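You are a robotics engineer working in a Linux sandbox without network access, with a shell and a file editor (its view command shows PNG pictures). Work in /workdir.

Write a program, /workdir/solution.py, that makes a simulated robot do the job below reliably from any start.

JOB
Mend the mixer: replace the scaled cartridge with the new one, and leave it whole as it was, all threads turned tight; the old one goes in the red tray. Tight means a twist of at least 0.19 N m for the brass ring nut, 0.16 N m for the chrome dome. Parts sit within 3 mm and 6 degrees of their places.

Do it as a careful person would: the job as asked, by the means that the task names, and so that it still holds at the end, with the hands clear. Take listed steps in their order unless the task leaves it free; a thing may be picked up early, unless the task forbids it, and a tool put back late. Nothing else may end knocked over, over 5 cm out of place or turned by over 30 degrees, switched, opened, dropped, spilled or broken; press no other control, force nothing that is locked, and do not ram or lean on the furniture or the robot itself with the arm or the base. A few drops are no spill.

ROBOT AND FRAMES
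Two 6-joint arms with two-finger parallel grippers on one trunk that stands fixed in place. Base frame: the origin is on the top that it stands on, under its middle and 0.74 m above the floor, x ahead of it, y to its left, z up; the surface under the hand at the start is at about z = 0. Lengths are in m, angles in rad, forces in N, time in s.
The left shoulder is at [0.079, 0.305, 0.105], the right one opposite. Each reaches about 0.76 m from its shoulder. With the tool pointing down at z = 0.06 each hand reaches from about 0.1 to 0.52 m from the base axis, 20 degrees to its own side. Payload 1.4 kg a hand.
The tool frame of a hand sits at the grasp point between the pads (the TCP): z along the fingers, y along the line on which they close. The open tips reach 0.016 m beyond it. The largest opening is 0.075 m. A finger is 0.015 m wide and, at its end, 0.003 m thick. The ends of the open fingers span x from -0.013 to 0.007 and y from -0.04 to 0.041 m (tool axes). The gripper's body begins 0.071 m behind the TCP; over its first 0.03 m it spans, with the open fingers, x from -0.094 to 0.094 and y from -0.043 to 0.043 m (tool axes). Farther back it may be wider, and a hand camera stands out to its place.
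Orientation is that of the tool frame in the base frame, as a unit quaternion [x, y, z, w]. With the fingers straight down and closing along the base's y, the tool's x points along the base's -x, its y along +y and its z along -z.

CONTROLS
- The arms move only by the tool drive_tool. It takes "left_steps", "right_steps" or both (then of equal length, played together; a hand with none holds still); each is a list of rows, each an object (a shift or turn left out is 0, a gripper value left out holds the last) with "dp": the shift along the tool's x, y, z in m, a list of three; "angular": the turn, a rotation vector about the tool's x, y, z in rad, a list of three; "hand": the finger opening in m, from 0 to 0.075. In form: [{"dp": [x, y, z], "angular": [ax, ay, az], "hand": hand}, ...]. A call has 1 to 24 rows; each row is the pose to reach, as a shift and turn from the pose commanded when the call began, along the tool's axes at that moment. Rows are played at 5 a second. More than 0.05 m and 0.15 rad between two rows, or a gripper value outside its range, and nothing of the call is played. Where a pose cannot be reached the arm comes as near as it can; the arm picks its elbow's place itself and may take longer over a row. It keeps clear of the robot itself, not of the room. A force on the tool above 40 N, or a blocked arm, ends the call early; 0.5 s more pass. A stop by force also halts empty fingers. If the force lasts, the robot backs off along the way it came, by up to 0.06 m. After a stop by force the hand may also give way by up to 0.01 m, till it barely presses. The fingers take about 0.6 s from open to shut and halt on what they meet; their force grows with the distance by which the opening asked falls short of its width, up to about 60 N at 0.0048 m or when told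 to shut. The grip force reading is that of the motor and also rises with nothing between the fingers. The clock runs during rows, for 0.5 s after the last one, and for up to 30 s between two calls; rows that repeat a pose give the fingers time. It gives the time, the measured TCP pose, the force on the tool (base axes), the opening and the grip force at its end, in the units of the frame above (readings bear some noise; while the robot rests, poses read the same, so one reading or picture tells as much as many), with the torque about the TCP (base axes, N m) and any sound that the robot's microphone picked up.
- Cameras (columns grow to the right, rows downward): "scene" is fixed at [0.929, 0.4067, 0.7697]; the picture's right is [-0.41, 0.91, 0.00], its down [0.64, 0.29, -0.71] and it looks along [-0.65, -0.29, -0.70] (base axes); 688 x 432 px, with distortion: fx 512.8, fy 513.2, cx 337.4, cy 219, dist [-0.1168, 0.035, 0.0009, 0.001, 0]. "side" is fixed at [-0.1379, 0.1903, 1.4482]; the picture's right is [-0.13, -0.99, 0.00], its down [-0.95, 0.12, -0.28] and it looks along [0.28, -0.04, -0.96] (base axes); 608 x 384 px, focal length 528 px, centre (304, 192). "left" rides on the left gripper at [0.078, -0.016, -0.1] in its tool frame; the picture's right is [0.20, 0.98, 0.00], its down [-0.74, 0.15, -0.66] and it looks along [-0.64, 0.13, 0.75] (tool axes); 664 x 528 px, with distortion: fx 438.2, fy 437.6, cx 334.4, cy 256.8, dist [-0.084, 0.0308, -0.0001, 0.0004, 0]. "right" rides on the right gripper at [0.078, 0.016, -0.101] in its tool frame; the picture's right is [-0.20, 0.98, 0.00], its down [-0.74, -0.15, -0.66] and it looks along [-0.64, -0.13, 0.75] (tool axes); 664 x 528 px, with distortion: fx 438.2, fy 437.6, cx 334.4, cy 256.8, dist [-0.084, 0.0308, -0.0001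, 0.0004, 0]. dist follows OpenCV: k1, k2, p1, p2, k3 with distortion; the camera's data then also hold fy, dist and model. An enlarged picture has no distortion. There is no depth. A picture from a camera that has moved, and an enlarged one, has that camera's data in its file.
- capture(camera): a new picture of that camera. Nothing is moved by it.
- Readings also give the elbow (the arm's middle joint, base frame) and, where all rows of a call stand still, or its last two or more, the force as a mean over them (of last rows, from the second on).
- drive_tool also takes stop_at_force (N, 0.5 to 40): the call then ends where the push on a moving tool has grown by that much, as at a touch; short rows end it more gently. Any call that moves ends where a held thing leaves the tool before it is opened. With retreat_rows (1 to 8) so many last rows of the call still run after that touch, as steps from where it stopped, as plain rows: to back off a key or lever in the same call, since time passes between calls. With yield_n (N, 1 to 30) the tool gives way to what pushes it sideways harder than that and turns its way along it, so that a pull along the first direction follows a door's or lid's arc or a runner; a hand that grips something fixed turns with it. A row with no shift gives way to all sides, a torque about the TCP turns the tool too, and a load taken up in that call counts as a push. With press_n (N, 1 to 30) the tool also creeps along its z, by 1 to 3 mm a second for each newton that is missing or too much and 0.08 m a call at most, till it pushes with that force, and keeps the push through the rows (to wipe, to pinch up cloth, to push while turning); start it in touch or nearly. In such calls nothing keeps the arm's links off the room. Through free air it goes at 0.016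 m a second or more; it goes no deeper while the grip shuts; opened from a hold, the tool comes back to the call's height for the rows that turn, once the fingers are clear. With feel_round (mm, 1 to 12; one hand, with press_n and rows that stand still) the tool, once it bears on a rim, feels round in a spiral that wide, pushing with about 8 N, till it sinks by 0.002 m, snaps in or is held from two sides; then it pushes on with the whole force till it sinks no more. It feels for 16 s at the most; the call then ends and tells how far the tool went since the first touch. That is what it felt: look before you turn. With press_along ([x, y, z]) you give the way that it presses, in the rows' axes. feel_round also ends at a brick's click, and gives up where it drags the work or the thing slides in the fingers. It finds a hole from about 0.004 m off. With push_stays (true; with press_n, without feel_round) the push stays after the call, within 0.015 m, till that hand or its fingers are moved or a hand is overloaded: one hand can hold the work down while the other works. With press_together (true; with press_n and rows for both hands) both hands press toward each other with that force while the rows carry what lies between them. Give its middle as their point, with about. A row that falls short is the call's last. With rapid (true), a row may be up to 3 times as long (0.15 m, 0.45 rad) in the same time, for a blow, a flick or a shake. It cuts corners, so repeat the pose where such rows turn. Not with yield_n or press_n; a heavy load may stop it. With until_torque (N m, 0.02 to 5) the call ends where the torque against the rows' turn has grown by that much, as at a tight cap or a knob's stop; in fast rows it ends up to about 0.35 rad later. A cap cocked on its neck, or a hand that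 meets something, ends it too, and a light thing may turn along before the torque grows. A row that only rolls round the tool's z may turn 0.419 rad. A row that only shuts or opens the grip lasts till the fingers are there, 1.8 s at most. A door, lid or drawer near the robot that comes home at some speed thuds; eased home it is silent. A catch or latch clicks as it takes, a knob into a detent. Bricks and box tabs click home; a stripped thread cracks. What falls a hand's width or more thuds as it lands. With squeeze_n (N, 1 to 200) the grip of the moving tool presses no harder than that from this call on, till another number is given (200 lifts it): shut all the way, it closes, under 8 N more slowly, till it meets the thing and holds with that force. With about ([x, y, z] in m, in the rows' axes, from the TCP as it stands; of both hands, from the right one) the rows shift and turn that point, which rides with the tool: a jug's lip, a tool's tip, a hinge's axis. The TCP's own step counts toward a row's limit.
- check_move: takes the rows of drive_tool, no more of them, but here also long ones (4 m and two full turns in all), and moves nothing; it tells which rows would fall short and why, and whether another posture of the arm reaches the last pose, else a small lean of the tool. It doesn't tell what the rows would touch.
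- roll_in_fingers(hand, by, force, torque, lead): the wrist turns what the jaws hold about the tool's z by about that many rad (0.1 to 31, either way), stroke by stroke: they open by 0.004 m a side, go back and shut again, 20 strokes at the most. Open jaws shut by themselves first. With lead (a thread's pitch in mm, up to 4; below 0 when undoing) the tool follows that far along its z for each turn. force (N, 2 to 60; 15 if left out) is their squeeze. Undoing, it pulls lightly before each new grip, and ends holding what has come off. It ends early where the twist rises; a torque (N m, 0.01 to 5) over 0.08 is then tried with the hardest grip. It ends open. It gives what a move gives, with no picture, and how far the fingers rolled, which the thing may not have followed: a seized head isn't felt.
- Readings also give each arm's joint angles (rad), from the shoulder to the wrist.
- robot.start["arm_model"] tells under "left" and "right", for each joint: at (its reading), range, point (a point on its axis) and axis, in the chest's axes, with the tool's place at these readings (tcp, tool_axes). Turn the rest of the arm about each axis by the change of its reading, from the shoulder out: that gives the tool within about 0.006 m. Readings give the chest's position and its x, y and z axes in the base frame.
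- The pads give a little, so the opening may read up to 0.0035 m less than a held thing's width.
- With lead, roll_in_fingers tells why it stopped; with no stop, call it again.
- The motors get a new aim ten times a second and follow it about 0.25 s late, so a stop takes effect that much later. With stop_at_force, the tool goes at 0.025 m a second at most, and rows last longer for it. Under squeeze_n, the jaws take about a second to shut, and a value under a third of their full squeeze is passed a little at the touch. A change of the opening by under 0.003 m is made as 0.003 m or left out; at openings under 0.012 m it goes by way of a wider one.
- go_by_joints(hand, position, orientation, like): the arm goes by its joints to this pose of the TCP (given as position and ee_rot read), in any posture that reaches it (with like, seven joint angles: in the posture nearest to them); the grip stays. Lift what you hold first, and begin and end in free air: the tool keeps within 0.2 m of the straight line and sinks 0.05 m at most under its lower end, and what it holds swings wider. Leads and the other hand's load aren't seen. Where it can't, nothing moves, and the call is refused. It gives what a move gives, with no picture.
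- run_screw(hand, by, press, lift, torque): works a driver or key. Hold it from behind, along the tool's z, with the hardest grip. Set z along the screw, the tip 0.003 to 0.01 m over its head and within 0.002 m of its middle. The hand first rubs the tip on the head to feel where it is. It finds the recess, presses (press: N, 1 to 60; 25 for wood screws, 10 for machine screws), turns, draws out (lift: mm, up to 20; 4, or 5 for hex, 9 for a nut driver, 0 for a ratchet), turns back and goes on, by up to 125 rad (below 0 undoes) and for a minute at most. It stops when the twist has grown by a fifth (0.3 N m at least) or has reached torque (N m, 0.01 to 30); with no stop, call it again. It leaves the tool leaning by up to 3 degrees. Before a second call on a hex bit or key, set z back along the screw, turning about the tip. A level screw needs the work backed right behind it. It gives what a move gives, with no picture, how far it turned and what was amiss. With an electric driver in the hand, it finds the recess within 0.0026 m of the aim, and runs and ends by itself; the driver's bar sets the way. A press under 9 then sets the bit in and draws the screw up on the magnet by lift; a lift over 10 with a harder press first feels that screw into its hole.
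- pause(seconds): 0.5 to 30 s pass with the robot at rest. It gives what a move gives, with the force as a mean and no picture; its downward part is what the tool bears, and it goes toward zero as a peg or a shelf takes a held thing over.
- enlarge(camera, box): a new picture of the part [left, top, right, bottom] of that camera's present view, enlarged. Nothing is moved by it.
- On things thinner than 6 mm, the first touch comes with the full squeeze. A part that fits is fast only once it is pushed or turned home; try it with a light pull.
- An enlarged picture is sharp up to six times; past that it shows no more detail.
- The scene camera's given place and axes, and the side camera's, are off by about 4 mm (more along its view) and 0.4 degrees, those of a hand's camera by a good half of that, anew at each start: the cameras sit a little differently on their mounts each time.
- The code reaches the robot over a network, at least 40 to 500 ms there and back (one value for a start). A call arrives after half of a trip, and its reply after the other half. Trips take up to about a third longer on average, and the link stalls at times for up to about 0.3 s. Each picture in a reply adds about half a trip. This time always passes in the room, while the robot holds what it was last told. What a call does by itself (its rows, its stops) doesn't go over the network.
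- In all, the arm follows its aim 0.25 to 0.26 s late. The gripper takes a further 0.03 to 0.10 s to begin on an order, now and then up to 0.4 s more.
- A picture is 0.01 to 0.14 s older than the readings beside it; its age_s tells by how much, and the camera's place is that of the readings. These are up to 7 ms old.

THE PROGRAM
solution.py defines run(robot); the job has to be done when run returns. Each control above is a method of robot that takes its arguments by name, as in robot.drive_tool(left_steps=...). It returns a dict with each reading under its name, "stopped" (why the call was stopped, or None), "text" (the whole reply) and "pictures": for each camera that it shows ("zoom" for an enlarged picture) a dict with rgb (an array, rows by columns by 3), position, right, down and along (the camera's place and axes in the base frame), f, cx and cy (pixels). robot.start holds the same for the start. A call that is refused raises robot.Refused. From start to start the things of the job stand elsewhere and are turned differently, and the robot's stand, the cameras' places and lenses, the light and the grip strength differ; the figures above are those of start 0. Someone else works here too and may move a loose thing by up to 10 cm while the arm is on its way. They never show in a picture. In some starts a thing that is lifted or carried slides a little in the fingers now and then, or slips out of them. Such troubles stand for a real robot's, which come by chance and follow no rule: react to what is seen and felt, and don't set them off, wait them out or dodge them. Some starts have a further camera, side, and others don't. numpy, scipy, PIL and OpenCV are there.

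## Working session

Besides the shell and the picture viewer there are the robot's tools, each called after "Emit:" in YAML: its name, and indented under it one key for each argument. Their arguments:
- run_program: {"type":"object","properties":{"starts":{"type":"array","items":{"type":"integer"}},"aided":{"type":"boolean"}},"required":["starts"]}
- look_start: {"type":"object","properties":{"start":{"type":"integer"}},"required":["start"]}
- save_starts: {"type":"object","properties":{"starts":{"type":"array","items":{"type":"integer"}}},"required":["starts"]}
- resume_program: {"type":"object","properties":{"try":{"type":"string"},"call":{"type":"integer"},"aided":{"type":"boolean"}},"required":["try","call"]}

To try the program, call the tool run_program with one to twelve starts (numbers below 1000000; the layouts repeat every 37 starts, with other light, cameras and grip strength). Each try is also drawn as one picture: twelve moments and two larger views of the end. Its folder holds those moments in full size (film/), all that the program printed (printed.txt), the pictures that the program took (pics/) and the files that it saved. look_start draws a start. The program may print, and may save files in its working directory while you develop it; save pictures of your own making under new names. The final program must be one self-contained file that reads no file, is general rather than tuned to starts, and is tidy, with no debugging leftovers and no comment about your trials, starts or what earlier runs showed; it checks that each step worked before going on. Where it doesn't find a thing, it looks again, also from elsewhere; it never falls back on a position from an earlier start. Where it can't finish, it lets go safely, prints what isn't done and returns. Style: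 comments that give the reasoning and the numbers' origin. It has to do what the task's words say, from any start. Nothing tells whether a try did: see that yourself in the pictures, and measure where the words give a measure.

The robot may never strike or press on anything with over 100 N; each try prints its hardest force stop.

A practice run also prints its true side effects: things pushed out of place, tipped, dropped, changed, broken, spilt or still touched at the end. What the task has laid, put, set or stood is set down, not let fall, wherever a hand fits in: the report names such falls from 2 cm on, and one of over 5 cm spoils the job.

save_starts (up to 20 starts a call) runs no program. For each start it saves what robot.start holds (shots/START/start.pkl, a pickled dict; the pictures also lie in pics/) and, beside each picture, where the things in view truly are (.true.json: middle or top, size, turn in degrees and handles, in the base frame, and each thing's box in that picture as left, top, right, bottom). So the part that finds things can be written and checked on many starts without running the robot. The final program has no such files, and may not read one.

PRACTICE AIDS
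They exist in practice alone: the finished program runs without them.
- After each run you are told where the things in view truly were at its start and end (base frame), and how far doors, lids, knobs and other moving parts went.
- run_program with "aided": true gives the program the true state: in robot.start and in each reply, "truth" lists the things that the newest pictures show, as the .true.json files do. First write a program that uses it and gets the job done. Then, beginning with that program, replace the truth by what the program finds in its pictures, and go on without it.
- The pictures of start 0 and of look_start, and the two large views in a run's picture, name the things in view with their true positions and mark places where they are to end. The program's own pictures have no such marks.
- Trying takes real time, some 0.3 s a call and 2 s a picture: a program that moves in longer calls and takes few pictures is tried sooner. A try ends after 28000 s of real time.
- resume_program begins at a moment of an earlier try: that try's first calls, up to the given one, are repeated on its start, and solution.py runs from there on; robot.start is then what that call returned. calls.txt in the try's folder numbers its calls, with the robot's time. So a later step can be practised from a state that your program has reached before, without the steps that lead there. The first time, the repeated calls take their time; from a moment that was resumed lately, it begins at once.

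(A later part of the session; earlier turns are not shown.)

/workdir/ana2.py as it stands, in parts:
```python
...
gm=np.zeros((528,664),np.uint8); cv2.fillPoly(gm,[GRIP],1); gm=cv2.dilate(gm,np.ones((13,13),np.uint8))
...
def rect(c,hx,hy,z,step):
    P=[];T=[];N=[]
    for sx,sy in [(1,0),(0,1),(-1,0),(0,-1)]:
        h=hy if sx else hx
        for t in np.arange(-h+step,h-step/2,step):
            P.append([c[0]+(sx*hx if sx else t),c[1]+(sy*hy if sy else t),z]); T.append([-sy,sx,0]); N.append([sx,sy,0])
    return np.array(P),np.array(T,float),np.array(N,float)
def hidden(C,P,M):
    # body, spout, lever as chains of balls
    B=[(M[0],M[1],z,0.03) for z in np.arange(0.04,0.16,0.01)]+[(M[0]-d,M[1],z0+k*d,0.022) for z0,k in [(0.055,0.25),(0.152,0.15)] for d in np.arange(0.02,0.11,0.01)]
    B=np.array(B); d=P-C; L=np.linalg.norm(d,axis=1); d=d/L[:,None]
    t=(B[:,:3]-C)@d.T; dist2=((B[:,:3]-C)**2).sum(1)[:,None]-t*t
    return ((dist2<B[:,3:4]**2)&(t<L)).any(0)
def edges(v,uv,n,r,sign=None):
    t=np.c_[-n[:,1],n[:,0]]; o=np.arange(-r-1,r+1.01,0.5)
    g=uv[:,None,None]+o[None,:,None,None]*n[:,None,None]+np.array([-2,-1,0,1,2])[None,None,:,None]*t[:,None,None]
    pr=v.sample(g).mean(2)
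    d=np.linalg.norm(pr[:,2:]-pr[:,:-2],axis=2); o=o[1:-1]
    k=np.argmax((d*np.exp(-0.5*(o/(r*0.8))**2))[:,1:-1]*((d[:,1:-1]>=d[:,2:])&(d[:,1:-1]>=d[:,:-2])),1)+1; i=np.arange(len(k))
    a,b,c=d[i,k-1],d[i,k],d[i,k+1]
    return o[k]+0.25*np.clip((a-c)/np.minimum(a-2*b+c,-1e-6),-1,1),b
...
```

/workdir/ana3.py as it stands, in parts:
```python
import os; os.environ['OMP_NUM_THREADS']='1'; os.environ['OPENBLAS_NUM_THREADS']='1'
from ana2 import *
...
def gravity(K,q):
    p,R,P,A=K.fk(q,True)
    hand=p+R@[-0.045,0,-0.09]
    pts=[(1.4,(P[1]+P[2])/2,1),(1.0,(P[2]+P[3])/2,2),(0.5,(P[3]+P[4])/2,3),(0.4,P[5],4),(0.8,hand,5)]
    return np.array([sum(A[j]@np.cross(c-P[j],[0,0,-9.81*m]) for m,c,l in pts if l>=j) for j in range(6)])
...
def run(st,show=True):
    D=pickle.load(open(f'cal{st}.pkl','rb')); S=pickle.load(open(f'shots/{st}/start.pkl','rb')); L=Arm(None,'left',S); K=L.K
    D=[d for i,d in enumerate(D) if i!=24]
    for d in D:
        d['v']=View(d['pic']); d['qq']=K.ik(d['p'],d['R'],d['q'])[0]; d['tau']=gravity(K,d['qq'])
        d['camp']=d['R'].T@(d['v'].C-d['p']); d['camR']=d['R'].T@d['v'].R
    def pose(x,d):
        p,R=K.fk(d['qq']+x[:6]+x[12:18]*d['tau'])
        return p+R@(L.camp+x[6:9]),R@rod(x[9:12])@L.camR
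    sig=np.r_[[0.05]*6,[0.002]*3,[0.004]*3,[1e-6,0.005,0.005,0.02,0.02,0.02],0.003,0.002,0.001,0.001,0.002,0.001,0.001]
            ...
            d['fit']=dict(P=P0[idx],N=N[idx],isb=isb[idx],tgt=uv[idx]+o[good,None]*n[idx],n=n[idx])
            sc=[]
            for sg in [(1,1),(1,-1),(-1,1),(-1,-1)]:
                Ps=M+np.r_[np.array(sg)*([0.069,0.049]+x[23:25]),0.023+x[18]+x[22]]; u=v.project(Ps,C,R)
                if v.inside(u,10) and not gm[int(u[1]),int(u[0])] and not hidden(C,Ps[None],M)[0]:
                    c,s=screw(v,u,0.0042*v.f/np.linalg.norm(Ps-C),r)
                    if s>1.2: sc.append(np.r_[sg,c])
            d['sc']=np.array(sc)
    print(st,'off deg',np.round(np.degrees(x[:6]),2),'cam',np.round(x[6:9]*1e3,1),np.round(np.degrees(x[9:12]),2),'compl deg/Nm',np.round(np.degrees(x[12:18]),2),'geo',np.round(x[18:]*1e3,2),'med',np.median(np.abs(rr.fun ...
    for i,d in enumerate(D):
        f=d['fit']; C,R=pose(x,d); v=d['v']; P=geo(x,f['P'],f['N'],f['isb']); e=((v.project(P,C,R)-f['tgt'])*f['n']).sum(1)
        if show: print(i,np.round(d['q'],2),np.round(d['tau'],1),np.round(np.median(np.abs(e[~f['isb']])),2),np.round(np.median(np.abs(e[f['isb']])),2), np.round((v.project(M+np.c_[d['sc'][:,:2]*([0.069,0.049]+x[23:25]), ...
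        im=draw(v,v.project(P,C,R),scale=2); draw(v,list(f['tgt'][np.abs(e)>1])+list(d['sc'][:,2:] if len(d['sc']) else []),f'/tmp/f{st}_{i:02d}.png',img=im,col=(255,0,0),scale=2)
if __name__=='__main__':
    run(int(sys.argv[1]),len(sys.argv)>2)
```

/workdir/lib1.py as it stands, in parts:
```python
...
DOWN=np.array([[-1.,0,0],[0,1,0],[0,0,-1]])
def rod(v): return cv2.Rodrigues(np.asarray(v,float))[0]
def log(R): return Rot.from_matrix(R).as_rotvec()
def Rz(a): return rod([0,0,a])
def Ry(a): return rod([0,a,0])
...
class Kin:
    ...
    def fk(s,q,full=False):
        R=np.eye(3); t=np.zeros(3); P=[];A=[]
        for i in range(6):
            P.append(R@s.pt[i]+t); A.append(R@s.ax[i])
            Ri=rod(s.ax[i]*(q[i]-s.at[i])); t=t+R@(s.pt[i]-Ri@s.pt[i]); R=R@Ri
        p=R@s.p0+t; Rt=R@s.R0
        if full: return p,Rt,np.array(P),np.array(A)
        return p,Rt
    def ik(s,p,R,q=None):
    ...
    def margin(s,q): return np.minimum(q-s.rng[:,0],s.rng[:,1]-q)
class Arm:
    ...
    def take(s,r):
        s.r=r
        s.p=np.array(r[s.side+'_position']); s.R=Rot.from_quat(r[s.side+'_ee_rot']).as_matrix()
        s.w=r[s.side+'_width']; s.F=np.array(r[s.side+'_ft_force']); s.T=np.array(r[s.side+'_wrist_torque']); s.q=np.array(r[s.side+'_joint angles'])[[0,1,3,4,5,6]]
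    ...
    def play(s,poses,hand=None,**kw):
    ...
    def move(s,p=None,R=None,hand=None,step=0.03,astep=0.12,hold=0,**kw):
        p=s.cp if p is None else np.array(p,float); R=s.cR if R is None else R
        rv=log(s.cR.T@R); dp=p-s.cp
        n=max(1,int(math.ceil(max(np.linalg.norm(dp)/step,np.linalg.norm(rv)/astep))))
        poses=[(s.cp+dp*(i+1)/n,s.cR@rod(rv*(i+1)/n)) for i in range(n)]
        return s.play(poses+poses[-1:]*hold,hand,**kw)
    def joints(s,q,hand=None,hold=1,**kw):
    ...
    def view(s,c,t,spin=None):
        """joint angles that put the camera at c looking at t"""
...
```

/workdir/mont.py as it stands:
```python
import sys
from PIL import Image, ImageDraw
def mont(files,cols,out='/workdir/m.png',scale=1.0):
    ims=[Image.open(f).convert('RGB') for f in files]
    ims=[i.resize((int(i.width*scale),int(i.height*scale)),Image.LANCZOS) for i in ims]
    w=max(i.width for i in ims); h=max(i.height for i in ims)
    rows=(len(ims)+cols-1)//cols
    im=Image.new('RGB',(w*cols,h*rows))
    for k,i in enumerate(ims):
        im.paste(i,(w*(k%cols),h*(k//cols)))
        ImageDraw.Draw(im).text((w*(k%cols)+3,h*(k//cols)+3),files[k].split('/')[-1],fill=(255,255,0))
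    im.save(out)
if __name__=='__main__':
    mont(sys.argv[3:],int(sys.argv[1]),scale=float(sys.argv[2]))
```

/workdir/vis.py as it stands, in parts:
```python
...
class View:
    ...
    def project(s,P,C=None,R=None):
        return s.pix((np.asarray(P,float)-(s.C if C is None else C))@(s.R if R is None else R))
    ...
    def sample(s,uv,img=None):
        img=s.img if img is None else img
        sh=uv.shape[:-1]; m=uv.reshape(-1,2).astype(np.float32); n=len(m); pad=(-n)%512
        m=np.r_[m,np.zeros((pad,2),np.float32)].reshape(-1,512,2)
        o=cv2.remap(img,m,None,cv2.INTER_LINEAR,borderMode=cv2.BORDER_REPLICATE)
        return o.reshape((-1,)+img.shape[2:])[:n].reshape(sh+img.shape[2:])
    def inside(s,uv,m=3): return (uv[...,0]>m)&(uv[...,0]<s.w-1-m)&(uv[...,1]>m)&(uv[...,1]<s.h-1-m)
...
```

View /workdir/m.png

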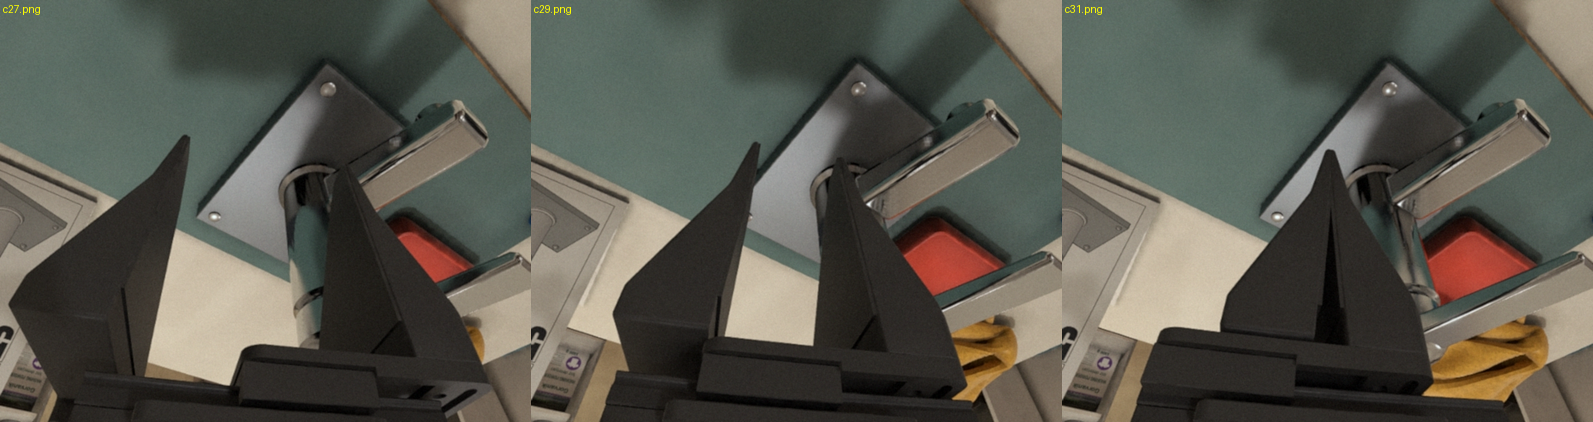

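```bash
cd /workdir; cat > ana4.py <<'E'
import os; os.environ['OMP_NUM_THREADS']='1'; os.environ['OPENBLAS_NUM_THREADS']='1'
from ana3 import *
from scipy.ndimage import binary_fill_holes, label
def gedges(v,uv,n,r):
    t=np.c_[-n[:,1],n[:,0]]; o=np.arange(-r-1,r+1.01,0.5)
    g=uv[:,None,None]+o[None,:,None,None]*n[:,None,None]+np.arange(-4,5)[None,None,:,None]*t[:,None,None]
    pr=v.sample(g).mean(2); pr=pr[...,1]-1.25*pr[...,0]
    d=pr[:,:-2]-pr[:,2:]; o=o[1:-1]
    # first falling edge going outward
    d=np.maximum(d,0); pk=((d[:,1:-1]>=d[:,2:])&(d[:,1:-1]>=d[:,:-2])&(d[:,1:-1]>0.45*d.max(1,keepdims=True)))
    k=np.argmax(pk,1)+1; i=np.arange(len(k))
    a,b,c=d[i,k-1],d[i,k],d[i,k+1]
    return o[k]+0.25*np.clip((a-c)/np.minimum(a-2*b+c,-1e-6),-1,1),b*pk.any(1)
def patch(v,P,C,R,half,n):
    o=np.linspace(-half,half,n); X,Y=np.meshgrid(o,o)
    return v.sample(v.project(P+np.stack([X,Y,0*X],-1),C,R)),X,Y
def screw2(v,Ps,C,R):
    im,X,Y=patch(v,Ps,C,R,0.0085,69); g=np.log(im.mean(2)+5); r=np.hypot(X,Y)
    ring=(r>0.0068)&(r<0.008); A=np.c_[np.ones(ring.sum()),X[ring],Y[ring]]; co=np.linalg.lstsq(A,g[ring],rcond=None)[0]
    dev=np.minimum(np.abs(g-co[0]-co[1]*X-co[2]*Y),0.12).astype(np.float32)
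    o=np.arange(-19,20)*0.00025; rr=np.hypot(*np.meshgrid(o,o)); 
    o=np.arange(-23,24)*0.00025; rr=np.hypot(*np.meshgrid(o,o)); k=((rr>0.003)&(rr<0.0045))*1.0-((rr>0.0047)&(rr<0.0057))*1.0
    s=cv2.filter2D(dev,-1,k.astype(np.float32))/(k>0).sum(); s[r>0.0028]=-1; j=np.unravel_index(s.argmax(),s.shape)
    return v.project(Ps+[X[j],Y[j],0],C,R),s[j],im
def dot(v,P,C,R,col):
    im,X,Y=patch(v,P,C,R,0.007,57); im=im+5
    g=(im[...,0]/im[...,1] if col=='r' else im[...,2]/im[...,0]); g=np.log(g); g-=np.median(g)
    s=cv2.GaussianBlur(g,(0,0),4); j=np.unravel_index(s.argmax(),s.shape)
    if s[j]<0.3: return None
    m=(g>0.5*s[j])&(np.hypot(X-X[j],Y-Y[j])<0.0032)
    return v.project(P+[X[m].mean(),Y[m].mean(),0],C,R)
def run(st,show=True):
    D=pickle.load(open(f'cal{st}.pkl','rb')); S=pickle.load(open(f'shots/{st}/start.pkl','rb')); L=Arm(None,'left',S); K=L.K
    D=[d for i,d in enumerate(D) if i!=24]
    for d in D: d['v']=View(d['pic'])
    camp=np.mean([d['R'].T@(d['v'].C-d['p']) for d in D],0); camR=Rot.from_matrix([d['R'].T@d['v'].R for d in D]).mean().as_matrix()
    print(camp,Rot.from_matrix(camR).as_quat())
    for d in D:
        R=d['v'].R@camR.T; d['qq']=K.ik(d['v'].C-R@camp,R,d['q'])[0]; d['tau']=gravity(K,d['qq']); d['pts']=[]
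    def pose(x,d,dq=0):
        p,R=K.fk(d['qq']+x[:6]+x[12:18]*d['tau']+dq)
        return p+R@(camp+x[6:9]),R@rod(x[9:12])@camR
    sig=np.r_[[0.05]*6,[0.002]*3,[0.004]*3,[1e-6,0.005,0.005,0.02,0.02,0.02],0.003,0.002,0.001,0.001,0.002,0.001,0.001, 0.002,0.001,0.005,0.001]
    x=np.zeros(29)
    def geo(x,P,N,isb):
        P=P.copy(); P[~isb,2]+=x[18]; P[isb]-=N[isb]*x[19]; P[isb,:2]+=x[20:22]; return P
    def point(x,k):
        if k=='r': return M+[x[25],x[26]+0.0033+x[28],0.16+x[27]]
        if k=='b': return M+[x[25],x[26]-0.0033-x[28],0.16+x[27]]
        return M+np.r_[np.array(k)*([0.069,0.049]+x[23:25]),0.023+x[18]+x[22]]
    def one(x,d,dq=0):
        f=d['fit']; C,R=pose(x,d,dq); out=[((d['v'].project(geo(x,f['P'],f['N'],f['isb']),C,R)-f['tgt'])*f['n']).sum(1)]
        if d['pts']: out.append(3*(d['v'].project([point(x,k) for k,_ in d['pts']],C,R)-[u for _,u in d['pts']]).ravel())
        return np.concatenate(out)
    def res(x): return np.concatenate([one(x,d) for d in D]+[3*x/sig])
    Pp,Tp,Np=rect(M,0.08,0.06,0.022,0.004); Pb,Tb,Nb=rect(B,0.13,0.3,0.01,0.008)
    P0=np.r_[Pp,Pb];T=np.r_[Tp,Tb]; N=np.r_[Np,Nb]; isb=np.arange(len(P0))>=len(Pp)
    for r in [6,4,3,3,3,None]:
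        rr=least_squares(res,x,loss='soft_l1',f_scale=0.7,x_scale=sig,max_nfev=12); x=rr.x
        if r is None: break
        for d in D:
            v=d['v']; C,R=pose(x,d); P=geo(x,P0,N,isb)
            uv=v.project(P,C,R); t=v.project(P+T*1e-3,C,R)-uv; t/=np.linalg.norm(t,axis=1)[:,None]+1e-9; n=np.c_[-t[:,1],t[:,0]]
            n*=np.sign(((v.project(P+N*1e-3,C,R)-uv)*n).sum(1))[:,None]
            ok=v.inside(uv,r+3)&~hidden(C,P,M)&(((P-C)@R[:,2])>0.05)
            ok[ok]=gm[uv[ok,1].astype(int),uv[ok,0].astype(int)]==0
            o,s=edges(v,uv[ok],n[ok],r); o2,s2=gedges(v,uv[ok],n[ok],r+2); o=np.where(isb[ok],o2,o); s=np.where(isb[ok],s2,s)
            good=s>3; idx=np.where(ok)[0][good]
            d['fit']=dict(P=P0[idx],N=N[idx],isb=isb[idx],tgt=uv[idx]+o[good,None]*n[idx],n=n[idx])
            d['pts']=[]
            for k in [(1,1),(1,-1),(-1,1),(-1,-1),'r','b']:
                Ps=point(x,k); u=v.project(Ps,C,R)
                if not(v.inside(u,10) and not gm[int(u[1]),int(u[0])]): continue
                if k in ('r','b'):
                    c=dot(v,Ps,C,R,k) if C[2]>0.28 else None
                    if c is not None: d['pts'].append((k,c))
                elif not hidden(C,Ps[None],M)[0]:
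                    c,s,_=screw2(v,Ps,C,R)
                    if s>0.03: d['pts'].append((k,c))
    print(st,'off deg',np.round(np.degrees(x[:6]),2),'cam',np.round(x[6:9]*1e3,1),np.round(np.degrees(x[9:12]),2),'compl deg/Nm',np.round(np.degrees(x[12:18]),2),'geo',np.round(x[18:]*1e3,2),'med',np.median(np.abs(rr.fun)))
    pickle.dump((x,camp,camR),open(f'x{st}.pkl','wb'))
    for i,d in enumerate(D):
        r=least_squares(lambda dq:np.r_[one(x,d,dq),dq/0.004],np.zeros(6),loss='soft_l1',f_scale=0.7,x_scale=0.003)
        if show: print(i,np.round(d['q'],2),np.round(d['tau'][3:5],2),np.round(np.degrees(r.x),2),np.round(np.median(np.abs(one(x,d))),2),np.round(np.median(np.abs(r.fun)),2),np.round(r.fun[len(d['fit']['P']):-6]/3,1))
if __name__=='__main__':
    run(int(sys.argv[1]),len(sys.argv)>2)
E
time (python3 ana4.py 12 1 & (python3 ana4.py 13; python3 ana4.py 14); wait)
```

```text
[ 0.0781 -0.0164 -0.1011] [-0.272  -0.2211  0.5917  0.726 ]
13 off deg [ 0.93 -0.95  0.71 -0.76  1.72  1.37] cam [ 0.8  1.9 -1.5] [ 0.18 -0.08 -0.02] compl deg/Nm [-0.    0.13 -0.09  0.36  0.54 -0.05] geo [ 0.88  0.94 -0.33  1.66  1.21 -0.39 -0.53  1.44  0.51  3.   -0.03] med 0.39545441104231926
[ 0.079  -0.0162 -0.1011] [-0.2719 -0.2216  0.5911  0.7264]
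12 off deg [-0.78  0.71 -2.89  2.11 -0.55  1.79] cam [-2.3  1.1  3.2] [ 0.01  0.27 -0.01] compl deg/Nm [-0.   -0.01  0.19  0.41  0.82  0.  ] geo [ 0.77  1.21 -0.09  4.51 -0.72 -0.23 -0.32  0.31 -0.84  3.75 -0.1 ] med 0.45472893807824766
0 [ 0.72 -0.16  1.73  1.38  2.12 -1.94] [ 0.41 -0.37] [-0.05  0.25 -0.25  0.1  -0.09  0.04] 0.54 0.27 [-0.9 -2.2 -1.4  2.8  0.2 -0.3 -0.1  0. ]
1 [ 0.65 -0.65  2.15  1.09  2.08 -1.91] [ 0.95 -0.31] [ 0.25  0.09  0.06 -0.14 -0.12 -0.02] 0.83 0.18 [ 1.2 -0.3  0.   0.  -0.   0.1]
2 [ 0.7  -0.26  1.76  1.49  2.05 -1.03] [ 0.35 -0.34] [-0.11  0.05  0.09 -0.16 -0.11  0.04] 0.43 0.24 [-2.8  0.6  0.8 -2.4  0.   0.5  0.   0.5]
3 [ 0.7  -0.26  1.8   1.47  2.06 -1.02] [ 0.31 -0.34] [-0.16  0.08  0.07 -0.12 -0.1   0.03] 0.57 0.3 [1.3 0.3 0.  0.3 0.1 0.4]
4 [ 0.72 -0.29  1.87  1.4   2.1  -0.98] [ 0.36 -0.36] [-0.19  0.03  0.11 -0.13 -0.1  -0.05] 0.73 0.36 [ 1.4  0.6  0.5 -2.2  0.   0.4  0.1  0.6]
5 [ 0.1  -0.3   1.88  1.29  1.12  0.99] [0.57 0.31] [-0.06 -0.08  0.16 -0.05 -0.16 -0.22] 0.55 0.16 [-1.8  0.2  1.4  1.3  0.3 -0.1 -0.3  0.1]
6 [-0.11 -0.21  1.73  1.46  0.87  1.  ] [0.36 0.47] [-0.02  0.05 -0.1   0.1  -0.06  0.02] 0.28 0.25 [-0.9  1.7  1.4  1.  -1.5  0.4]
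7 [-0.26 -0.26  1.85  1.41  0.73  1.04] [0.31 0.54] [ 0.01 -0.12 -0.11  0.25 -0.03  0.05] 0.75 0.19 [-1.3  1.3 -0.   0.2  0.  -0.4]
8 [ 0.02 -0.19  1.69  1.47  0.99  1.14] [0.4  0.39] [-0.02  0.   -0.17  0.14 -0.01  0.02] 0.33 0.19 [ 2.5  0.7 -1.6  0.4]
9 [ 0.03 -0.16  1.82  1.38  1.04  1.17] [0.28 0.37] [-0.19 -0.05 -0.02  0.1   0.01  0.03] 0.7 0.1 [ 1.6 -1.3]
10 [ 0.3  -0.1   1.58  1.44  1.28  1.2 ] [0.49 0.2 ] [-0.05  0.07 -0.09  0.02 -0.02 -0.01] 0.34 0.13 [-1.6 -0.  -1.1 -1.4  0.1  0.2]
11 [-0.04 -0.16  1.83  1.31  1.    1.29] [0.38 0.39] [ 0.03 -0.12 -0.05  0.1   0.02  0.07] 0.44 0.3 [1.9 1.8 2.8 0.6]
12 [ 0.14 -0.12  1.66  1.44  1.04  1.3 ] [0.39 0.36] [-0.01  0.06 -0.19  0.2   0.05 -0.02] 0.32 0.12 [ 1.6  1.7  1.6 -0.1 -0.7 -0.1]
13 [ 0.44 -0.37  1.75  1.4   1.39  1.46] [0.72 0.12] [-0.16 -0.04  0.04 -0.03 -0.12 -0.19] 0.28 0.08 [-1.2  1.6  0.4  2.   0.  -0.2 -0.2  0.2]
14 [-0.33 -0.82  2.39  1.04  0.72  1.46] [0.87 0.47] [-0.03 -0.56  0.33 -0.04 -0.13 -0.32] 0.44 0.24 [-1.2 -0.5 -0.2  2.9  0.3  0.2  0.1  0.2]
15 [-0.08 -0.24  1.8   1.28  0.92  1.48] [0.58 0.42] [ 0.   -0.   -0.28  0.21  0.11  0.15] 0.2 0.18 [-1.1  1.7  0.7  1.3 -0.6 -0.2  0.1  0. ]
16 [ 0.17 -0.02  1.6   1.39  1.09  1.55] [0.41 0.33] [-0.12  0.02 -0.12  0.23 -0.06 -0.19] 0.54 0.17 [ 2.1 -1.6 -1.   1.4 -0.2  0.1 -0.   0. ]
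17 [-0.09 -0.46  2.01  1.22  0.94  1.69] [0.71 0.4 ] [ 0.09 -0.09 -0.04  0.11  0.04 -0.04] 0.53 0.18 [-1.5  0.7 -0.7  1.9  2.1 -0.7  2.1 -0.4]
18 [-0.01 -0.05  1.73  1.28  1.04  1.78] [0.39 0.36] [ 0.02  0.05 -0.28  0.23  0.07  0.06] 0.28 0.2 [-1.5  1.3  0.5 -1.6  0.  -0.4 -0.4  0.1]
19 [ 0.56 -0.33  1.68  1.31  1.52  1.9 ] [0.93 0.02] [ 0.03 -0.04  0.05 -0.08 -0.1  -0.01] 0.34 0.12 [-1.4  1.  -0.5 -1.8  0.  -0.1  0.1  0.3]
20 [-0.46 -1.02  2.52  0.9   0.63  1.91] [1.08 0.43] [-0.09 -0.66  0.2   0.05 -0.02 -0.4 ] 0.96 0.19 [-0.8 -0.4 -0.8  2.1  0.2  0.2  0.   0. ]
21 [ 0.48 -0.22  1.61  1.37  1.43  1.94] [0.75 0.09] [-0.11 -0.06  0.05 -0.   -0.11 -0.13] 0.13 0.12 [ 0.9  1.8  2.1  0.1 -0.  -0.1 -0.1  0.1]
22 [0.54 0.26 1.47 1.41 1.57 1.74] [ 0.11 -0.01] [ 0.2   0.04 -0.05 -0.01  0.17  0.02] 0.64 0.19 [ 0.5 -2.  -1.1  2.1  0.2 -3.6]
23 [0.59 0.23 1.51 1.41 1.57 1.39] [ 0.09 -0.01] [-0.06  0.15 -0.02  0.03  0.19  0.14] 0.62 0.14 [-1.2 -2.4  0.8  1.8 -2.2 -3.4]
24 [0.49 0.22 1.6  1.33 1.57 1.68] [ 0.08 -0.01] [ 0.16  0.14  0.02 -0.08  0.09 -0.04] 0.83 0.17 [ 1.  -1.1 -0.4 -3.3]
25 [0.59 0.19 1.56 1.41 1.57 0.99] [ 0.07 -0.01] [-0.03 -0.    0.21 -0.24  0.2   0.24] 0.68 0.11 [ 0.1  1.8 -1.8 -1. ]
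[ 0.0782 -0.0161 -0.1016] [-0.272  -0.2213  0.5914  0.7262]
14 off deg [ 0.38  0.75 -3.51  1.4   0.33 -1.53] cam [ 0.6 -2.1  0.1] [-0.17  0.21  0.02] compl deg/Nm [0.   0.04 0.3  0.08 0.58 0.  ] geo [ 0.39  1.13 -0.5   2.91 -1.62 -0.37 -0.86  1.28  0.36  3.15 -0.05] med 0.42331779835244393
real	0m15.519s
user	0m22.694s
sys	0m0.401s
```

```bash
cd /workdir; cat > lib2.py <<'E'
def gravity(K,q):
    p,R,P,A=K.fk(q,True)
    hand=p+R@[-0.045,0,-0.09]
    pts=[(1.4,(P[1]+P[2])/2,1),(1.0,(P[2]+P[3])/2,2),(0.5,(P[3]+P[4])/2,3),(0.4,P[5],4),(0.8,hand,5)]
    return np.array([sum(A[j]@np.cross(c-P[j],[0,0,-9.81*m]) for m,c,l in pts if l>=j) for j in range(6)])
def proj(p,P):
    d=np.array(P)-p['position']
    z=d@p['along']; x=(d@p['right'])/z; y=(d@p['down'])/z
    k=p.get('dist',[0,0]); r2=x*x+y*y; s=1+k[0]*r2+k[1]*r2*r2
    return p['cx']+p['f']*x*s, p['cy']+p['f']*y*s
class TArm(Arm):
    x=np.zeros(18)
    def true(s,p=None,R=None):
        q=s.K.ik(s.p if p is None else p,s.R if R is None else R,s.q)[0]
        return s.K.fk(q+s.x[:6]+s.x[12:18]*gravity(s.K,q))
    def qread(s,p,R):
        qt,e=s.K.ik(p,R,s.q); q=qt-s.x[:6]
        for i in range(2): q=qt-s.x[:6]-s.x[12:18]*gravity(s.K,q)
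        return q
    def tpath(s,poses,hand=None,**kw):
        qs=[s.qread(p,R) for p,R in poses]
        m=min(s.K.margin(q).min() for q in qs)
        if m<0: print('LIMIT',m,qs[-1]); raise SystemExit
        return s.play([s.K.fk(q) for q in qs],hand,**kw)
    def tmove(s,p=None,R=None,hand=None,step=0.02,astep=0.1,hold=1,**kw):
        p0,R0=s.true(s.cp,s.cR); p=p0 if p is None else np.array(p,float); R=R0 if R is None else R
        rv=log(R0.T@R); dp=p-p0
        n=max(1,int(math.ceil(max(np.linalg.norm(dp)/step,np.linalg.norm(rv)/astep))))
        poses=[(p0+dp*(i+1)/n,R0@rod(rv*(i+1)/n)) for i in range(n)]
        return s.tpath(poses+poses[-1:]*hold,hand,**kw)
    def tshow(s,tag=''):
        p,R=s.true(); e=log(s.R@s.cR.T)
        extra=[l for l in s.r['text'].split('\n') if l.split(':')[0] not in KNOWN]
        print(f"{tag} t={s.r['t']:.1f} p={np.round(p*1e3,1)} rot={np.round(np.degrees(log(R@DOWN.T)),1)} err={np.round((s.p-s.cp)*1000,1)} {np.round(np.degrees(e),1)} F={s.F} T={s.T} w={s.w} g={s.r[s.side+'_gripper_force']}",*extra)
KNOWN=['t','chest position','chest axes','head pan, tilt','pictures','truth']+[a+b for a in ('left','right') for b in ('_position','_ee_rot','_ft_force','_wrist_torque','_width','_gripper_force','_joint angles','_elbow'," joints allow a turn about the tool's z of")]
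def pose(yaw,lean=0): return Rz(yaw)@Ry(-lean)@DOWN
def truth(r,*names):
    for t in r.get('truth',[]):
        if any(n in t['name'] for n in names): print('    truth',t['name'],t['centre'],'yaw',t['yaw'],'tilt',t['tilt'],'z',t['foot_top_z'],t['size'],{k:v for k,v in t.items() if k not in ('name','centre','yaw','tilt','foot_top_z','size','box')})
DATA=[]
def shot(A,P=None,half=110,tag='',names=('lever','dome','nut','cartridge')):
    if P is None: r=A.robot.capture(camera=A.side); pic=r['pictures'][A.side]
    else:
        cp,cR=A.true(); d=(cR@A.camR).T@(np.array(P)-cp-cR@(A.camp+A.x[6:9])); u=334+438*d[0]/d[2]; v=257+438*d[1]/d[2]; h=half*528/664
        u=min(max(u,half),664-half); v=min(max(v,h),528-h)
        r=A.robot.enlarge(camera=A.side,box=[int(u-half),int(v-h),int(u+half),int(v+h)]); pic=r['pictures']['zoom']
    DATA.append(dict(side=A.side,q=A.q,p=A.p,R=A.R,pic=pic,F=A.F,w=A.w,tag=tag,truth=r.get('truth')))
    pickle.dump(DATA,open('data.pkl','wb'))
    if tag: cv2.imwrite(f'my_{len(DATA):02d}_{tag}.png',np.ascontiguousarray(pic['rgb'][...,::-1]))
    if names: truth(r,*names)
    return r
E
cat > mk.py <<'E'
import sys,pickle,numpy as np
st=int(sys.argv[2]) if len(sys.argv)>2 else 12
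S=pickle.load(open(f'shots/{st}/start.pkl','rb')); x,camp,camR=pickle.load(open(f'x{st}.pkl','rb'))
from lib1 import Arm
Rr=Arm(None,'right',S)
pre=f'''
S0={ {k:S[k] for k in ('arm_model','chest position')} !r}
def arms(robot):
    st=dict(robot.start); st.update(S0); st['pictures']={{}}
    L=TArm(robot,'left',st); R=TArm(robot,'right',st)
    L.x=np.array({x.tolist()}); L.camp=np.array({camp.tolist()}); L.camR=np.array({camR.tolist()})
    R.camp=np.array({Rr.camp.tolist()}); R.camR=np.array({Rr.camR.tolist()})
    return L,R
'''
open('solution.py','w').write(open('lib1.py').read()+open('lib2.py').read()+pre+open(sys.argv[1]).read())
E
cat > e4.py <<'E'
M=np.array([0.335,0.195,0])
def run(robot):
    L,R=arms(robot)
    L.move(L.cp+[0,0,0.015]); L.move(L.cp+[0,0,0.12],Ry(-0.6)@DOWN)
    R.move(R.cp+[-0.08,0.03,0.03])
    b=[x for x in R.view((0.33,-0.12,0.17),(0.335,0.195,0.2)) if 5<x[1]<15]; print(b[0][3])
    b=[x for x in R.view((0.33,-0.12,0.16),(0.335,0.195,0.18))]; print([(round(x[1]),round(x[0],2),np.round(x[3],2).tolist()) for x in b][:5])
    R.joints(b[1][2],hold=2); R.tshow('r')
    lean=0.3
    L.joints(L.qread(M+[0,0,0.21],pose(0,0.4))); L.tshow(); shot(L,tag='above'); shot(R,tag='R')
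    L.tmove(M+[0,0,0.185],pose(0,lean)); L.tshow(); shot(L,tag='above')
    z=pose(0,lean)[:,2]
    g=M+[0,0,0.145]-z*0.010
    L.tmove(g,step=0.01); L.tshow(); shot(L,tag='around');  shot(R,M+[0,0,0.17],150,tag='R')
    L.tmove(hand=0.0,hold=4); L.tshow('grip'); shot(L,tag='grip')
    for dz in (0.004,0.008,0.012,0.018,0.025):
        L.tmove(g+[0,0,dz],step=0.002); L.tshow('pull')
    shot(L,tag='off'); shot(R,M+[0,0,0.15],70,tag='R')
E
python3 mk.py e4.py
```

```text
(no output)
```

Emit:
run_program:
  starts: [12]
  aided: true

```text
start 12: the program ran to its end; ended at 32 s after 22 calls; force stops 0; side effects: bm lever is still touched; picture: runs/007_start12/film.png
truly, at the start (base frame, m): new cartridge middle [0.228, 0.402, 0.047], turned -3.0 degrees; chrome dome middle [0.335, 0.195, 0.126], turned -180.0 degrees; tap lever middle [0.299, 0.195, 0.152], turned -180.0 degrees; scrap top [0.36, 0.345, 0.014], turned -90.0 degrees; red tray middle [0.36, 0.345, 0.023], turned -90.0 degrees; basin mixer middle [0.317, 0.195, 0.064], turned -180.0 degrees; tap board middle [0.32, 0.12, 0.005], turned -90.0 degrees; basin mixer leaflet middle [0.574, -0.143, 0.133], turned -87.0 degrees; yellow t-shirt middle [0.49, 0.532, 0.022], its own corners (two of the hem, then the upper outer ends) [[0.513, 0.481, 0.003], [0.484, 0.536, 0.002], [0.552, 0.564, 0.001], [0.375, 0.488, 0.002]], the middle of its top edge [0.455, 0.577, 0.002], 22% lying open
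truly, at the end (base frame, m): new cartridge middle [0.228, 0.402, 0.047], turned -3.0 degrees; brass ring nut middle [0.335, 0.195, 0.121], turned 180.0 degrees; chrome dome middle [0.335, 0.195, 0.126], turned 180.0 degrees; tap lever middle [0.299, 0.195, 0.176], turned 180.0 degrees; scaled cartridge middle [0.335, 0.194, 0.113], turned 180.0 degrees; scrap top [0.36, 0.345, 0.014], turned -90.0 degrees; basin mixer middle [0.317, 0.195, 0.064], turned 180.0 degrees; tap board middle [0.32, 0.12, 0.005], turned -90.0 degrees; red tray middle [0.36, 0.345, 0.023], turned -90.0 degrees; basin mixer leaflet middle [0.574, -0.143, 0.133], turned -87.0 degrees; yellow t-shirt middle [0.49, 0.532, 0.022], its own corners (two of the hem, then the upper outer ends) [[0.513, 0.481, 0.003], [0.484, 0.536, 0.002], [0.552, 0.564, 0.001], [0.375, 0.488, 0.002]], the middle of its top edge [0.455, 0.577, 0.002], 22% lying open
 -180.0 tilt 0 z [0.118, 0.135] [0.046, 0.046, 0.016] {}
    truth tap lever [0.299, 0.195, 0.152] yaw -180.0 tilt 0 z [0.136, 0.168] [0.118, 0.045, 0.032] {}
grip t=22.8 p=[331.7 195.7 154.1] rot=[  0.1 -17.2   0.3] err=[-0.4  0.8 -0.5] [ 0.  -0.1  0.3] F=[ 0.4 -0.4  0.9] T=[0.1  0.05 0.12] w=0.0437 g=56.3 left_mean force: [0.19, -0.46, 0.63] right_mean force: [0.87, 0.35, -0.25]
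    truth new cartridge [0.228, 0.402, 0.047] yaw -3.0 tilt 0 z [0.01, 0.083] [0.035, 0.037, 0.073] {}
    truth chrome dome [0.335, 0.195, 0.126] yaw -180.0 tilt 0 z [0.118, 0.135] [0.046, 0.046, 0.016] {}
    truth tap lever [0.299, 0.195, 0.152] yaw 180.0 tilt 0 z [0.136, 0.168] [0.118, 0.045, 0.032] {}
pull t=24.7 p=[331.8 195.6 157.9] rot=[  0.2 -17.1   0.2] err=[-0.3  0.6 -0.7] [0.2 0.1 0.2] F=[ 0.4 -1.1 -2.6] T=[-0.03 -0.04  0.01] w=0.0437 g=55.9 heard: pop
pull t=26.2 p=[331.8 195.8 161.7] rot=[  0.1 -17.1   0.1] err=[-0.2  0.8 -0.9] [0.1 0.1 0.1] F=[-0.8  0.3 -3. ] T=[-0.02 -0.02  0.02] w=0.0437 g=56.0
pull t=27.8 p=[332.4 195.4 166. ] rot=[  0.1 -17.2  -0. ] err=[ 0.3  0.4 -0.5] [ 0.1 -0.1 -0. ] F=[-2.8  0.3 -3.1] T=[ 0.01 -0.04  0.01] w=0.0437 g=56.3
pull t=29.6 p=[332.5 195.4 172. ] rot=[  0.1 -17.2  -0. ] err=[ 0.4  0.4 -0.5] [ 0.1 -0.1 -0. ] F=[-1.8  0.  -3. ] T=[-0.02  0.    0.03] w=0.0437 g=56.5
pull t=31.3 p=[331.7 195.7 179.1] rot=[  0.1 -17.3  -0. ] err=[-0.3  0.7 -0.4] [ 0.1 -0.1 -0. ] F=[-1.1 -0.3 -1.9] T=[ 0.02 -0.02  0.01] w=0.0437 g=56.0
    truth new cartridge [0.228, 0.402, 0.047] yaw -3.0 tilt 0 z [0.01, 0.083] [0.035, 0.037, 0.073] {}
    truth brass ring nut [0.335, 0.195, 0.121] yaw 180.0 tilt 0 z [0.112, 0.13] [0.037, 0.037, 0.018] {}
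    truth chrome dome [0.335, 0.195, 0.126] yaw 180.0 tilt 0 z [0.118, 0.135] [0.046, 0.046, 0.016] {}
    truth tap lever [0.299, 0.195, 0.176] yaw 180.0 tilt 0 z [0.16, 0.192] [0.118, 0.045, 0.032] {}
    truth scaled cartridge [0.335, 0.194, 0.113] yaw 180.0 tilt 0 z [0.076, 0.149] [0.035, 0.037, 0.073] {}
    truth new cartridge [0.228, 0.402, 0.047] yaw -3.0 tilt 0 z [0.01, 0.083] [0.035, 0.037, 0.073] {}
    truth brass ring nut [0.335, 0.195, 0.121] yaw 180.0 tilt 0 z [0.112, 0.13] [0.037, 0.037, 0.018] {}
    truth chrome dome [0.335, 0.195, 0.126] yaw 180.0 tilt 0 z [0.118, 0.135] [0.046, 0.046, 0.016] {}
    truth tap lever [0.299, 0.195, 0.176] yaw 180.0 tilt 0 z [0.16, 0.192] [0.118, 0.045, 0.032] {}
    truth scaled cartridge [0.335, 0.194, 0.113] yaw 180.0 tilt 0 z [0.076, 0.149] [0.035, 0.037, 0.073] {}
```

```bash
cd /workdir; ls runs/007_start12/*.png | tr '\n' ' '; python3 mont.py 3 0.9 runs/007_start12/my_0{2,3,5,6,7,8}*.png
```

```text
runs/007_start12/film.png runs/007_start12/my_01_above.png runs/007_start12/my_02_R.png runs/007_start12/my_03_above.png runs/007_start12/my_04_around.png runs/007_start12/my_05_R.png runs/007_start12/my_06_grip.png runs/007_start12/my_07_off.png runs/007_start12/my_08_R.png 
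```

View /workdir/m.png

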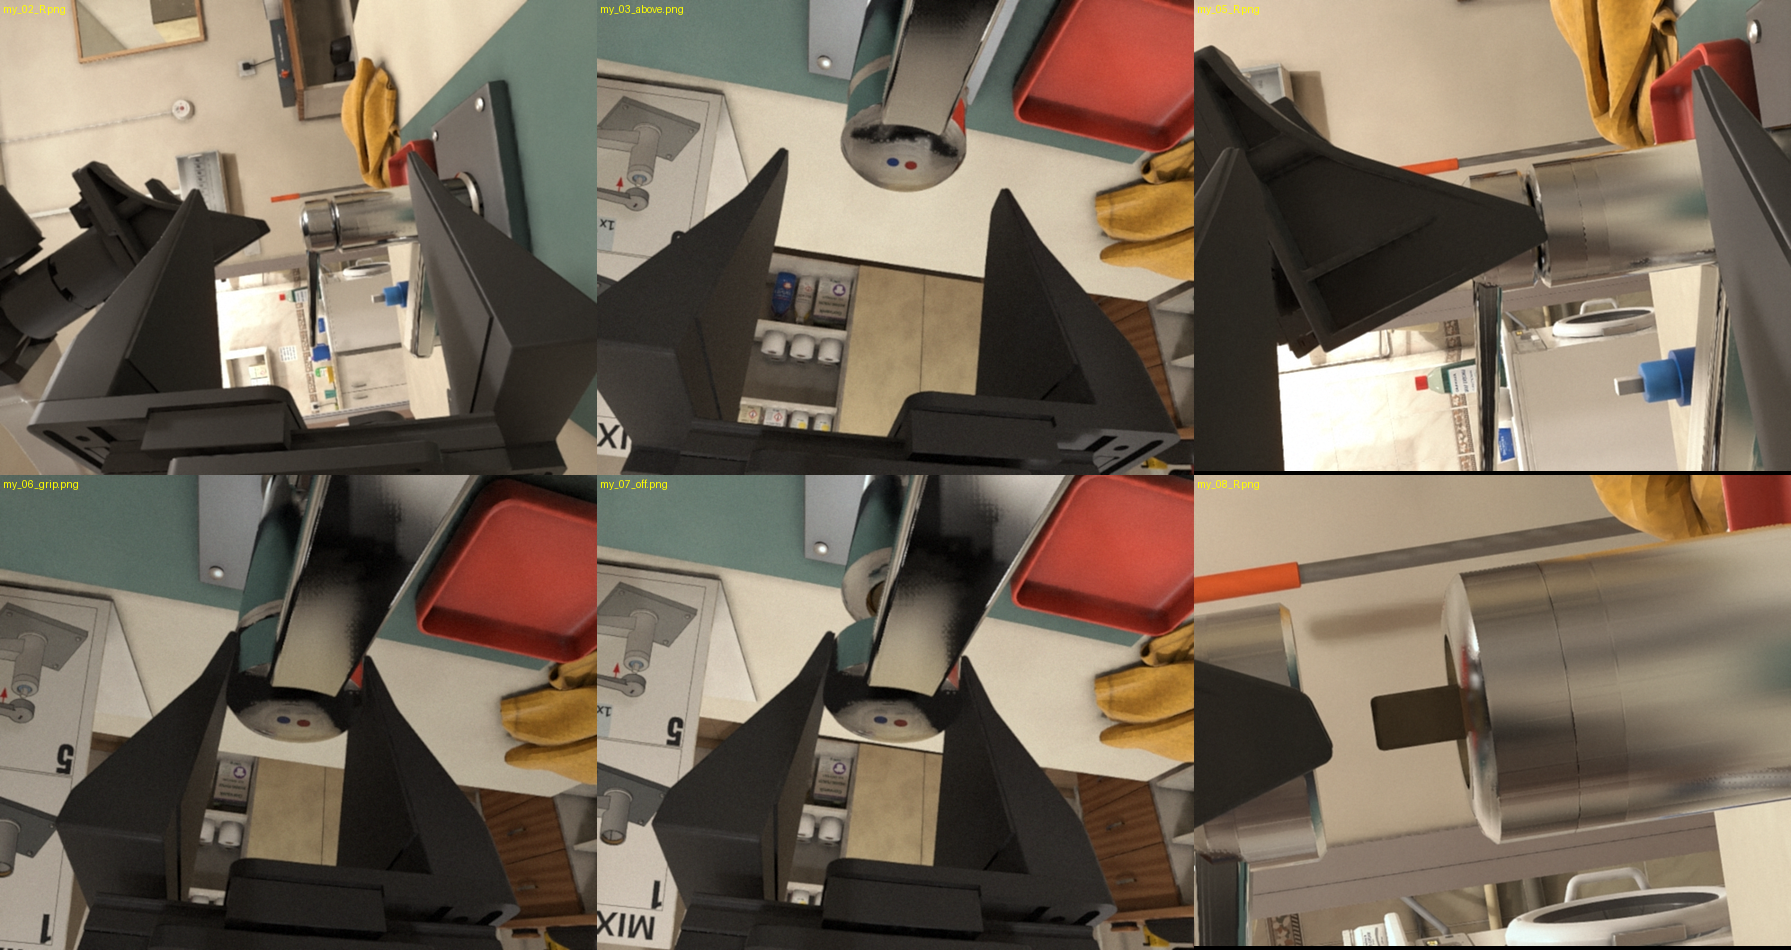

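```bash
cd /workdir; cat > e5.py <<'E'
M=np.array([0.335,0.195,0])
def run(robot):
    L,R=arms(robot)
    R.joints(R.K.ik(np.array([0.25,-0.15,0.2]),R.R,R.q)[0]); 
    p,Rt=L.true()
    L.tmove(p+[0,0,0.012]); L.tmove([0.345,0.05,0.19]); L.tmove([0.345,0.05,0.04]); L.tshow(); shot(L,tag='down',names=['lever'])
    L.tmove([0.345,0.05,0.022],step=0.003,stop_at_force=6); L.tshow('set'); shot(L,names=['lever'])
    L.tmove(hand=0.06,hold=3); L.tshow('open'); shot(L,tag='open',names=['lever'])
    L.tmove(L.true()[0]+[0,0,0.05]); shot(L,tag='up',names=['lever'])
    L.tmove([0.345,0.05,0.19]); L.tmove(M+[0,0,0.19],pose(0,0.3)); shot(L,tag='dome',names=[]); shot(L,M+[0,0,0.135],110,tag='dome',names=[])
    L.tmove(M+[0,0,0.16],pose(0,0)); shot(L,tag='dome',names=[]);shot(L,M+[0,0,0.135],110,tag='dome',names=[])
    L.tmove(M+[0,0,0.139],pose(0,0),step=0.005); L.tshow(); shot(L,tag='dome',names=[])
    r=robot.roll_in_fingers(hand='left',by=-3.0,force=30,lead=-1.0); L.take(r); L.tshow('roll'); shot(L,tag='dome',names=['dome','nut'])
    r=robot.roll_in_fingers(hand='left',by=-12.0,force=30,lead=-1.0); L.take(r); L.tshow('roll'); shot(L,tag='dome',names=['dome','nut'])
E
python3 mk.py e5.py
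```

```text
(no output)
```

Emit:
resume_program:
  try: "007_start12"
  call: 22
  aided: true

```text
start 12: the program ran to its end; ended at 182 s after 24 calls; force stops 0; side effects: none; picture: runs/008_start12/film.png
truly, at the start (base frame, m): new cartridge middle [0.228, 0.402, 0.047], turned -3.0 degrees; chrome dome middle [0.335, 0.195, 0.126], turned -180.0 degrees; tap lever middle [0.299, 0.195, 0.152], turned -180.0 degrees; scrap top [0.36, 0.345, 0.014], turned -90.0 degrees; red tray middle [0.36, 0.345, 0.023], turned -90.0 degrees; basin mixer middle [0.317, 0.195, 0.064], turned -180.0 degrees; tap board middle [0.32, 0.12, 0.005], turned -90.0 degrees; basin mixer leaflet middle [0.574, -0.143, 0.133], turned -87.0 degrees; yellow t-shirt middle [0.49, 0.532, 0.022], its own corners (two of the hem, then the upper outer ends) [[0.513, 0.481, 0.003], [0.484, 0.536, 0.002], [0.552, 0.564, 0.001], [0.375, 0.488, 0.002]], the middle of its top edge [0.455, 0.577, 0.002], 22% lying open
truly, at the end (base frame, m): new cartridge middle [0.228, 0.402, 0.047], turned -3.0 degrees; brass ring nut middle [0.335, 0.195, 0.121], turned -180.0 degrees; chrome dome middle [0.335, 0.195, 0.127], turned -42.0 degrees; tap lever middle [0.31, 0.052, 0.026], turned 179.0 degrees; scaled cartridge middle [0.335, 0.194, 0.113], turned -180.0 degrees; scrap top [0.36, 0.345, 0.014], turned -90.0 degrees; basin mixer middle [0.317, 0.195, 0.064], turned -180.0 degrees; tap board middle [0.32, 0.12, 0.005], turned -90.0 degrees; red tray middle [0.36, 0.345, 0.023], turned -90.0 degrees; basin mixer leaflet middle [0.574, -0.143, 0.133], turned -87.0 degrees; yellow t-shirt middle [0.49, 0.532, 0.022], its own corners (two of the hem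, then the upper outer ends) [[0.513, 0.481, 0.003], [0.484, 0.536, 0.002], [0.552, 0.564, 0.001], [0.375, 0.488, 0.002]], the middle of its top edge [0.455, 0.577, 0.002], 22% lying open
 t=40.3 p=[344.3  49.2  41.5] rot=[ -0.  -17.2   0.2] err=[-0.7 -0.8  1.5] [-0.1  0.   0.2] F=[ 0.6 -0.2  0. ] T=[ 0.   -0.02 -0.05] w=0.0437 g=56.4
    truth tap lever [0.31, 0.052, 0.039] yaw 180.0 tilt 0 z [0.023, 0.055] [0.118, 0.045, 0.032] {}
set t=42.4 p=[344.3  48.9  32.2] rot=[ -0.  -17.4   0.2] err=[-0.6 -1.3 10.2] [-0.1 -0.1  0.2] F=[0.3 0.4 2. ] T=[0.02 0.03 0.04] w=0.0437 g=55.6 stopped in row 5 (left hand): the force on the tool changed by as much as was asked; the commanded pose now lies on the row's line, as far along as the tool got
    truth tap lever [0.31, 0.052, 0.03] yaw 180.0 tilt 0 z [0.014, 0.046] [0.118, 0.045, 0.032] {}
open t=44.6 p=[345.3  46.7  32.8] rot=[ -0.8 -17.2   0.2] err=[ 0.4 -3.6 10.8] [-0.9  0.   0. ] F=[-1.3  1.   0. ] T=[-0.04 -0.01  0.01] w=0.0596 g=0.1 left_mean force: [-0.76, 0.19, 0.85] right_mean force: [0.21, 0.09, 0.14]
    truth tap lever [0.31, 0.052, 0.026] yaw 179.0 tilt 0 z [0.01, 0.042] [0.118, 0.045, 0.032] {}
    truth tap lever [0.31, 0.052, 0.026] yaw 179.0 tilt 0 z [0.01, 0.042] [0.118, 0.045, 0.032] {}
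 t=56.6 p=[334.6 194.3 148.5] rot=[0.2 0.4 0.2] err=[-0.3 -0.8  9.5] [0.2 0.4 0.2] F=[ 2.  -1.5  1.5] T=[0.03 0.03 0.01] w=0.0596 g=0.0
roll t=159.4 p=[335.  196.1 132.5] rot=[-0.6 -0.5 49.1] err=[-1.4  0.9 -6.6] [-1.4 -0.7 49.1] F=[ 1.3 -0.3  0.8] T=[0.02 0.02 0.02] w=0.0751 g=0.1 left_mean force: [1.39, -0.48, 0.19] right_mean force: [0.21, -0.09, -0.11] fingers rolled: -1.868 strokes: 5 stopped: it turns too hard, or the strokes slip, at about 1.23 N m
    truth brass ring nut [0.335, 0.195, 0.121] yaw -180.0 tilt 0 z [0.112, 0.13] [0.037, 0.037, 0.018] {}
    truth chrome dome [0.335, 0.195, 0.127] yaw -65.0 tilt 0 z [0.119, 0.135] [0.046, 0.046, 0.016] {}
roll t=181.5 p=[337.5 195.  133.9] rot=[-0.5 -0.2 80.4] err=[ 0.7 -0.9 -5.1] [-2.  -0.6 80.4] F=[ 0.7 -0.7  0.6] T=[-0.01 -0.03 -0.03] w=0.0707 g=0.2 left_mean force: [1.13, -0.25, 0.45] right_mean force: [-0.1, -0.07, 0.03] fingers rolled: -0.454 strokes: 2 stopped: it turns too hard, or the strokes slip, at about 1.44 N m
    truth brass ring nut [0.335, 0.195, 0.121] yaw -180.0 tilt 0 z [0.112, 0.13] [0.037, 0.037, 0.018] {}
    truth chrome dome [0.335, 0.195, 0.127] yaw -42.0 tilt 0 z [0.119, 0.135] [0.046, 0.046, 0.016] {}
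```

```bash
cd /workdir; ls runs/008_start12/*.png | tr '\n' ' '; cat runs/008_start12/calls.txt | tail -26 | tr '\n' ';'; python3 mont.py 3 0.9 runs/008_start12/my_{04,05,07,09,10,11}*.png
```

```text
runs/008_start12/film.png runs/008_start12/my_01_down.png runs/008_start12/my_03_open.png runs/008_start12/my_04_up.png runs/008_start12/my_05_dome.png runs/008_start12/my_06_dome.png runs/008_start12/my_07_dome.png runs/008_start12/my_08_dome.png runs/008_start12/my_09_dome.png runs/008_start12/my_10_dome.png runs/008_start12/my_11_dome.png 21 31.5 s capture;22 31.8 s enlarge;23 34.1 s drive_tool;24 35.2 s drive_tool;25 37.8 s drive_tool;26 40.3 s drive_tool;27 40.5 s capture;28 42.4 s drive_tool;29 42.7 s capture;30 44.6 s drive_tool;31 44.8 s capture;32 46.7 s drive_tool;33 46.9 s capture;34 49.2 s drive_tool;35 51.8 s drive_tool;36 52.0 s capture;37 52.4 s enlarge;38 54.0 s drive_tool;39 54.2 s capture;40 54.5 s enlarge;41 56.6 s drive_tool;42 56.8 s capture;43 159.4 s roll_in_fingers;44 159.6 s capture;45 181.5 s roll_in_fingers;46 181.7 s capture;
```

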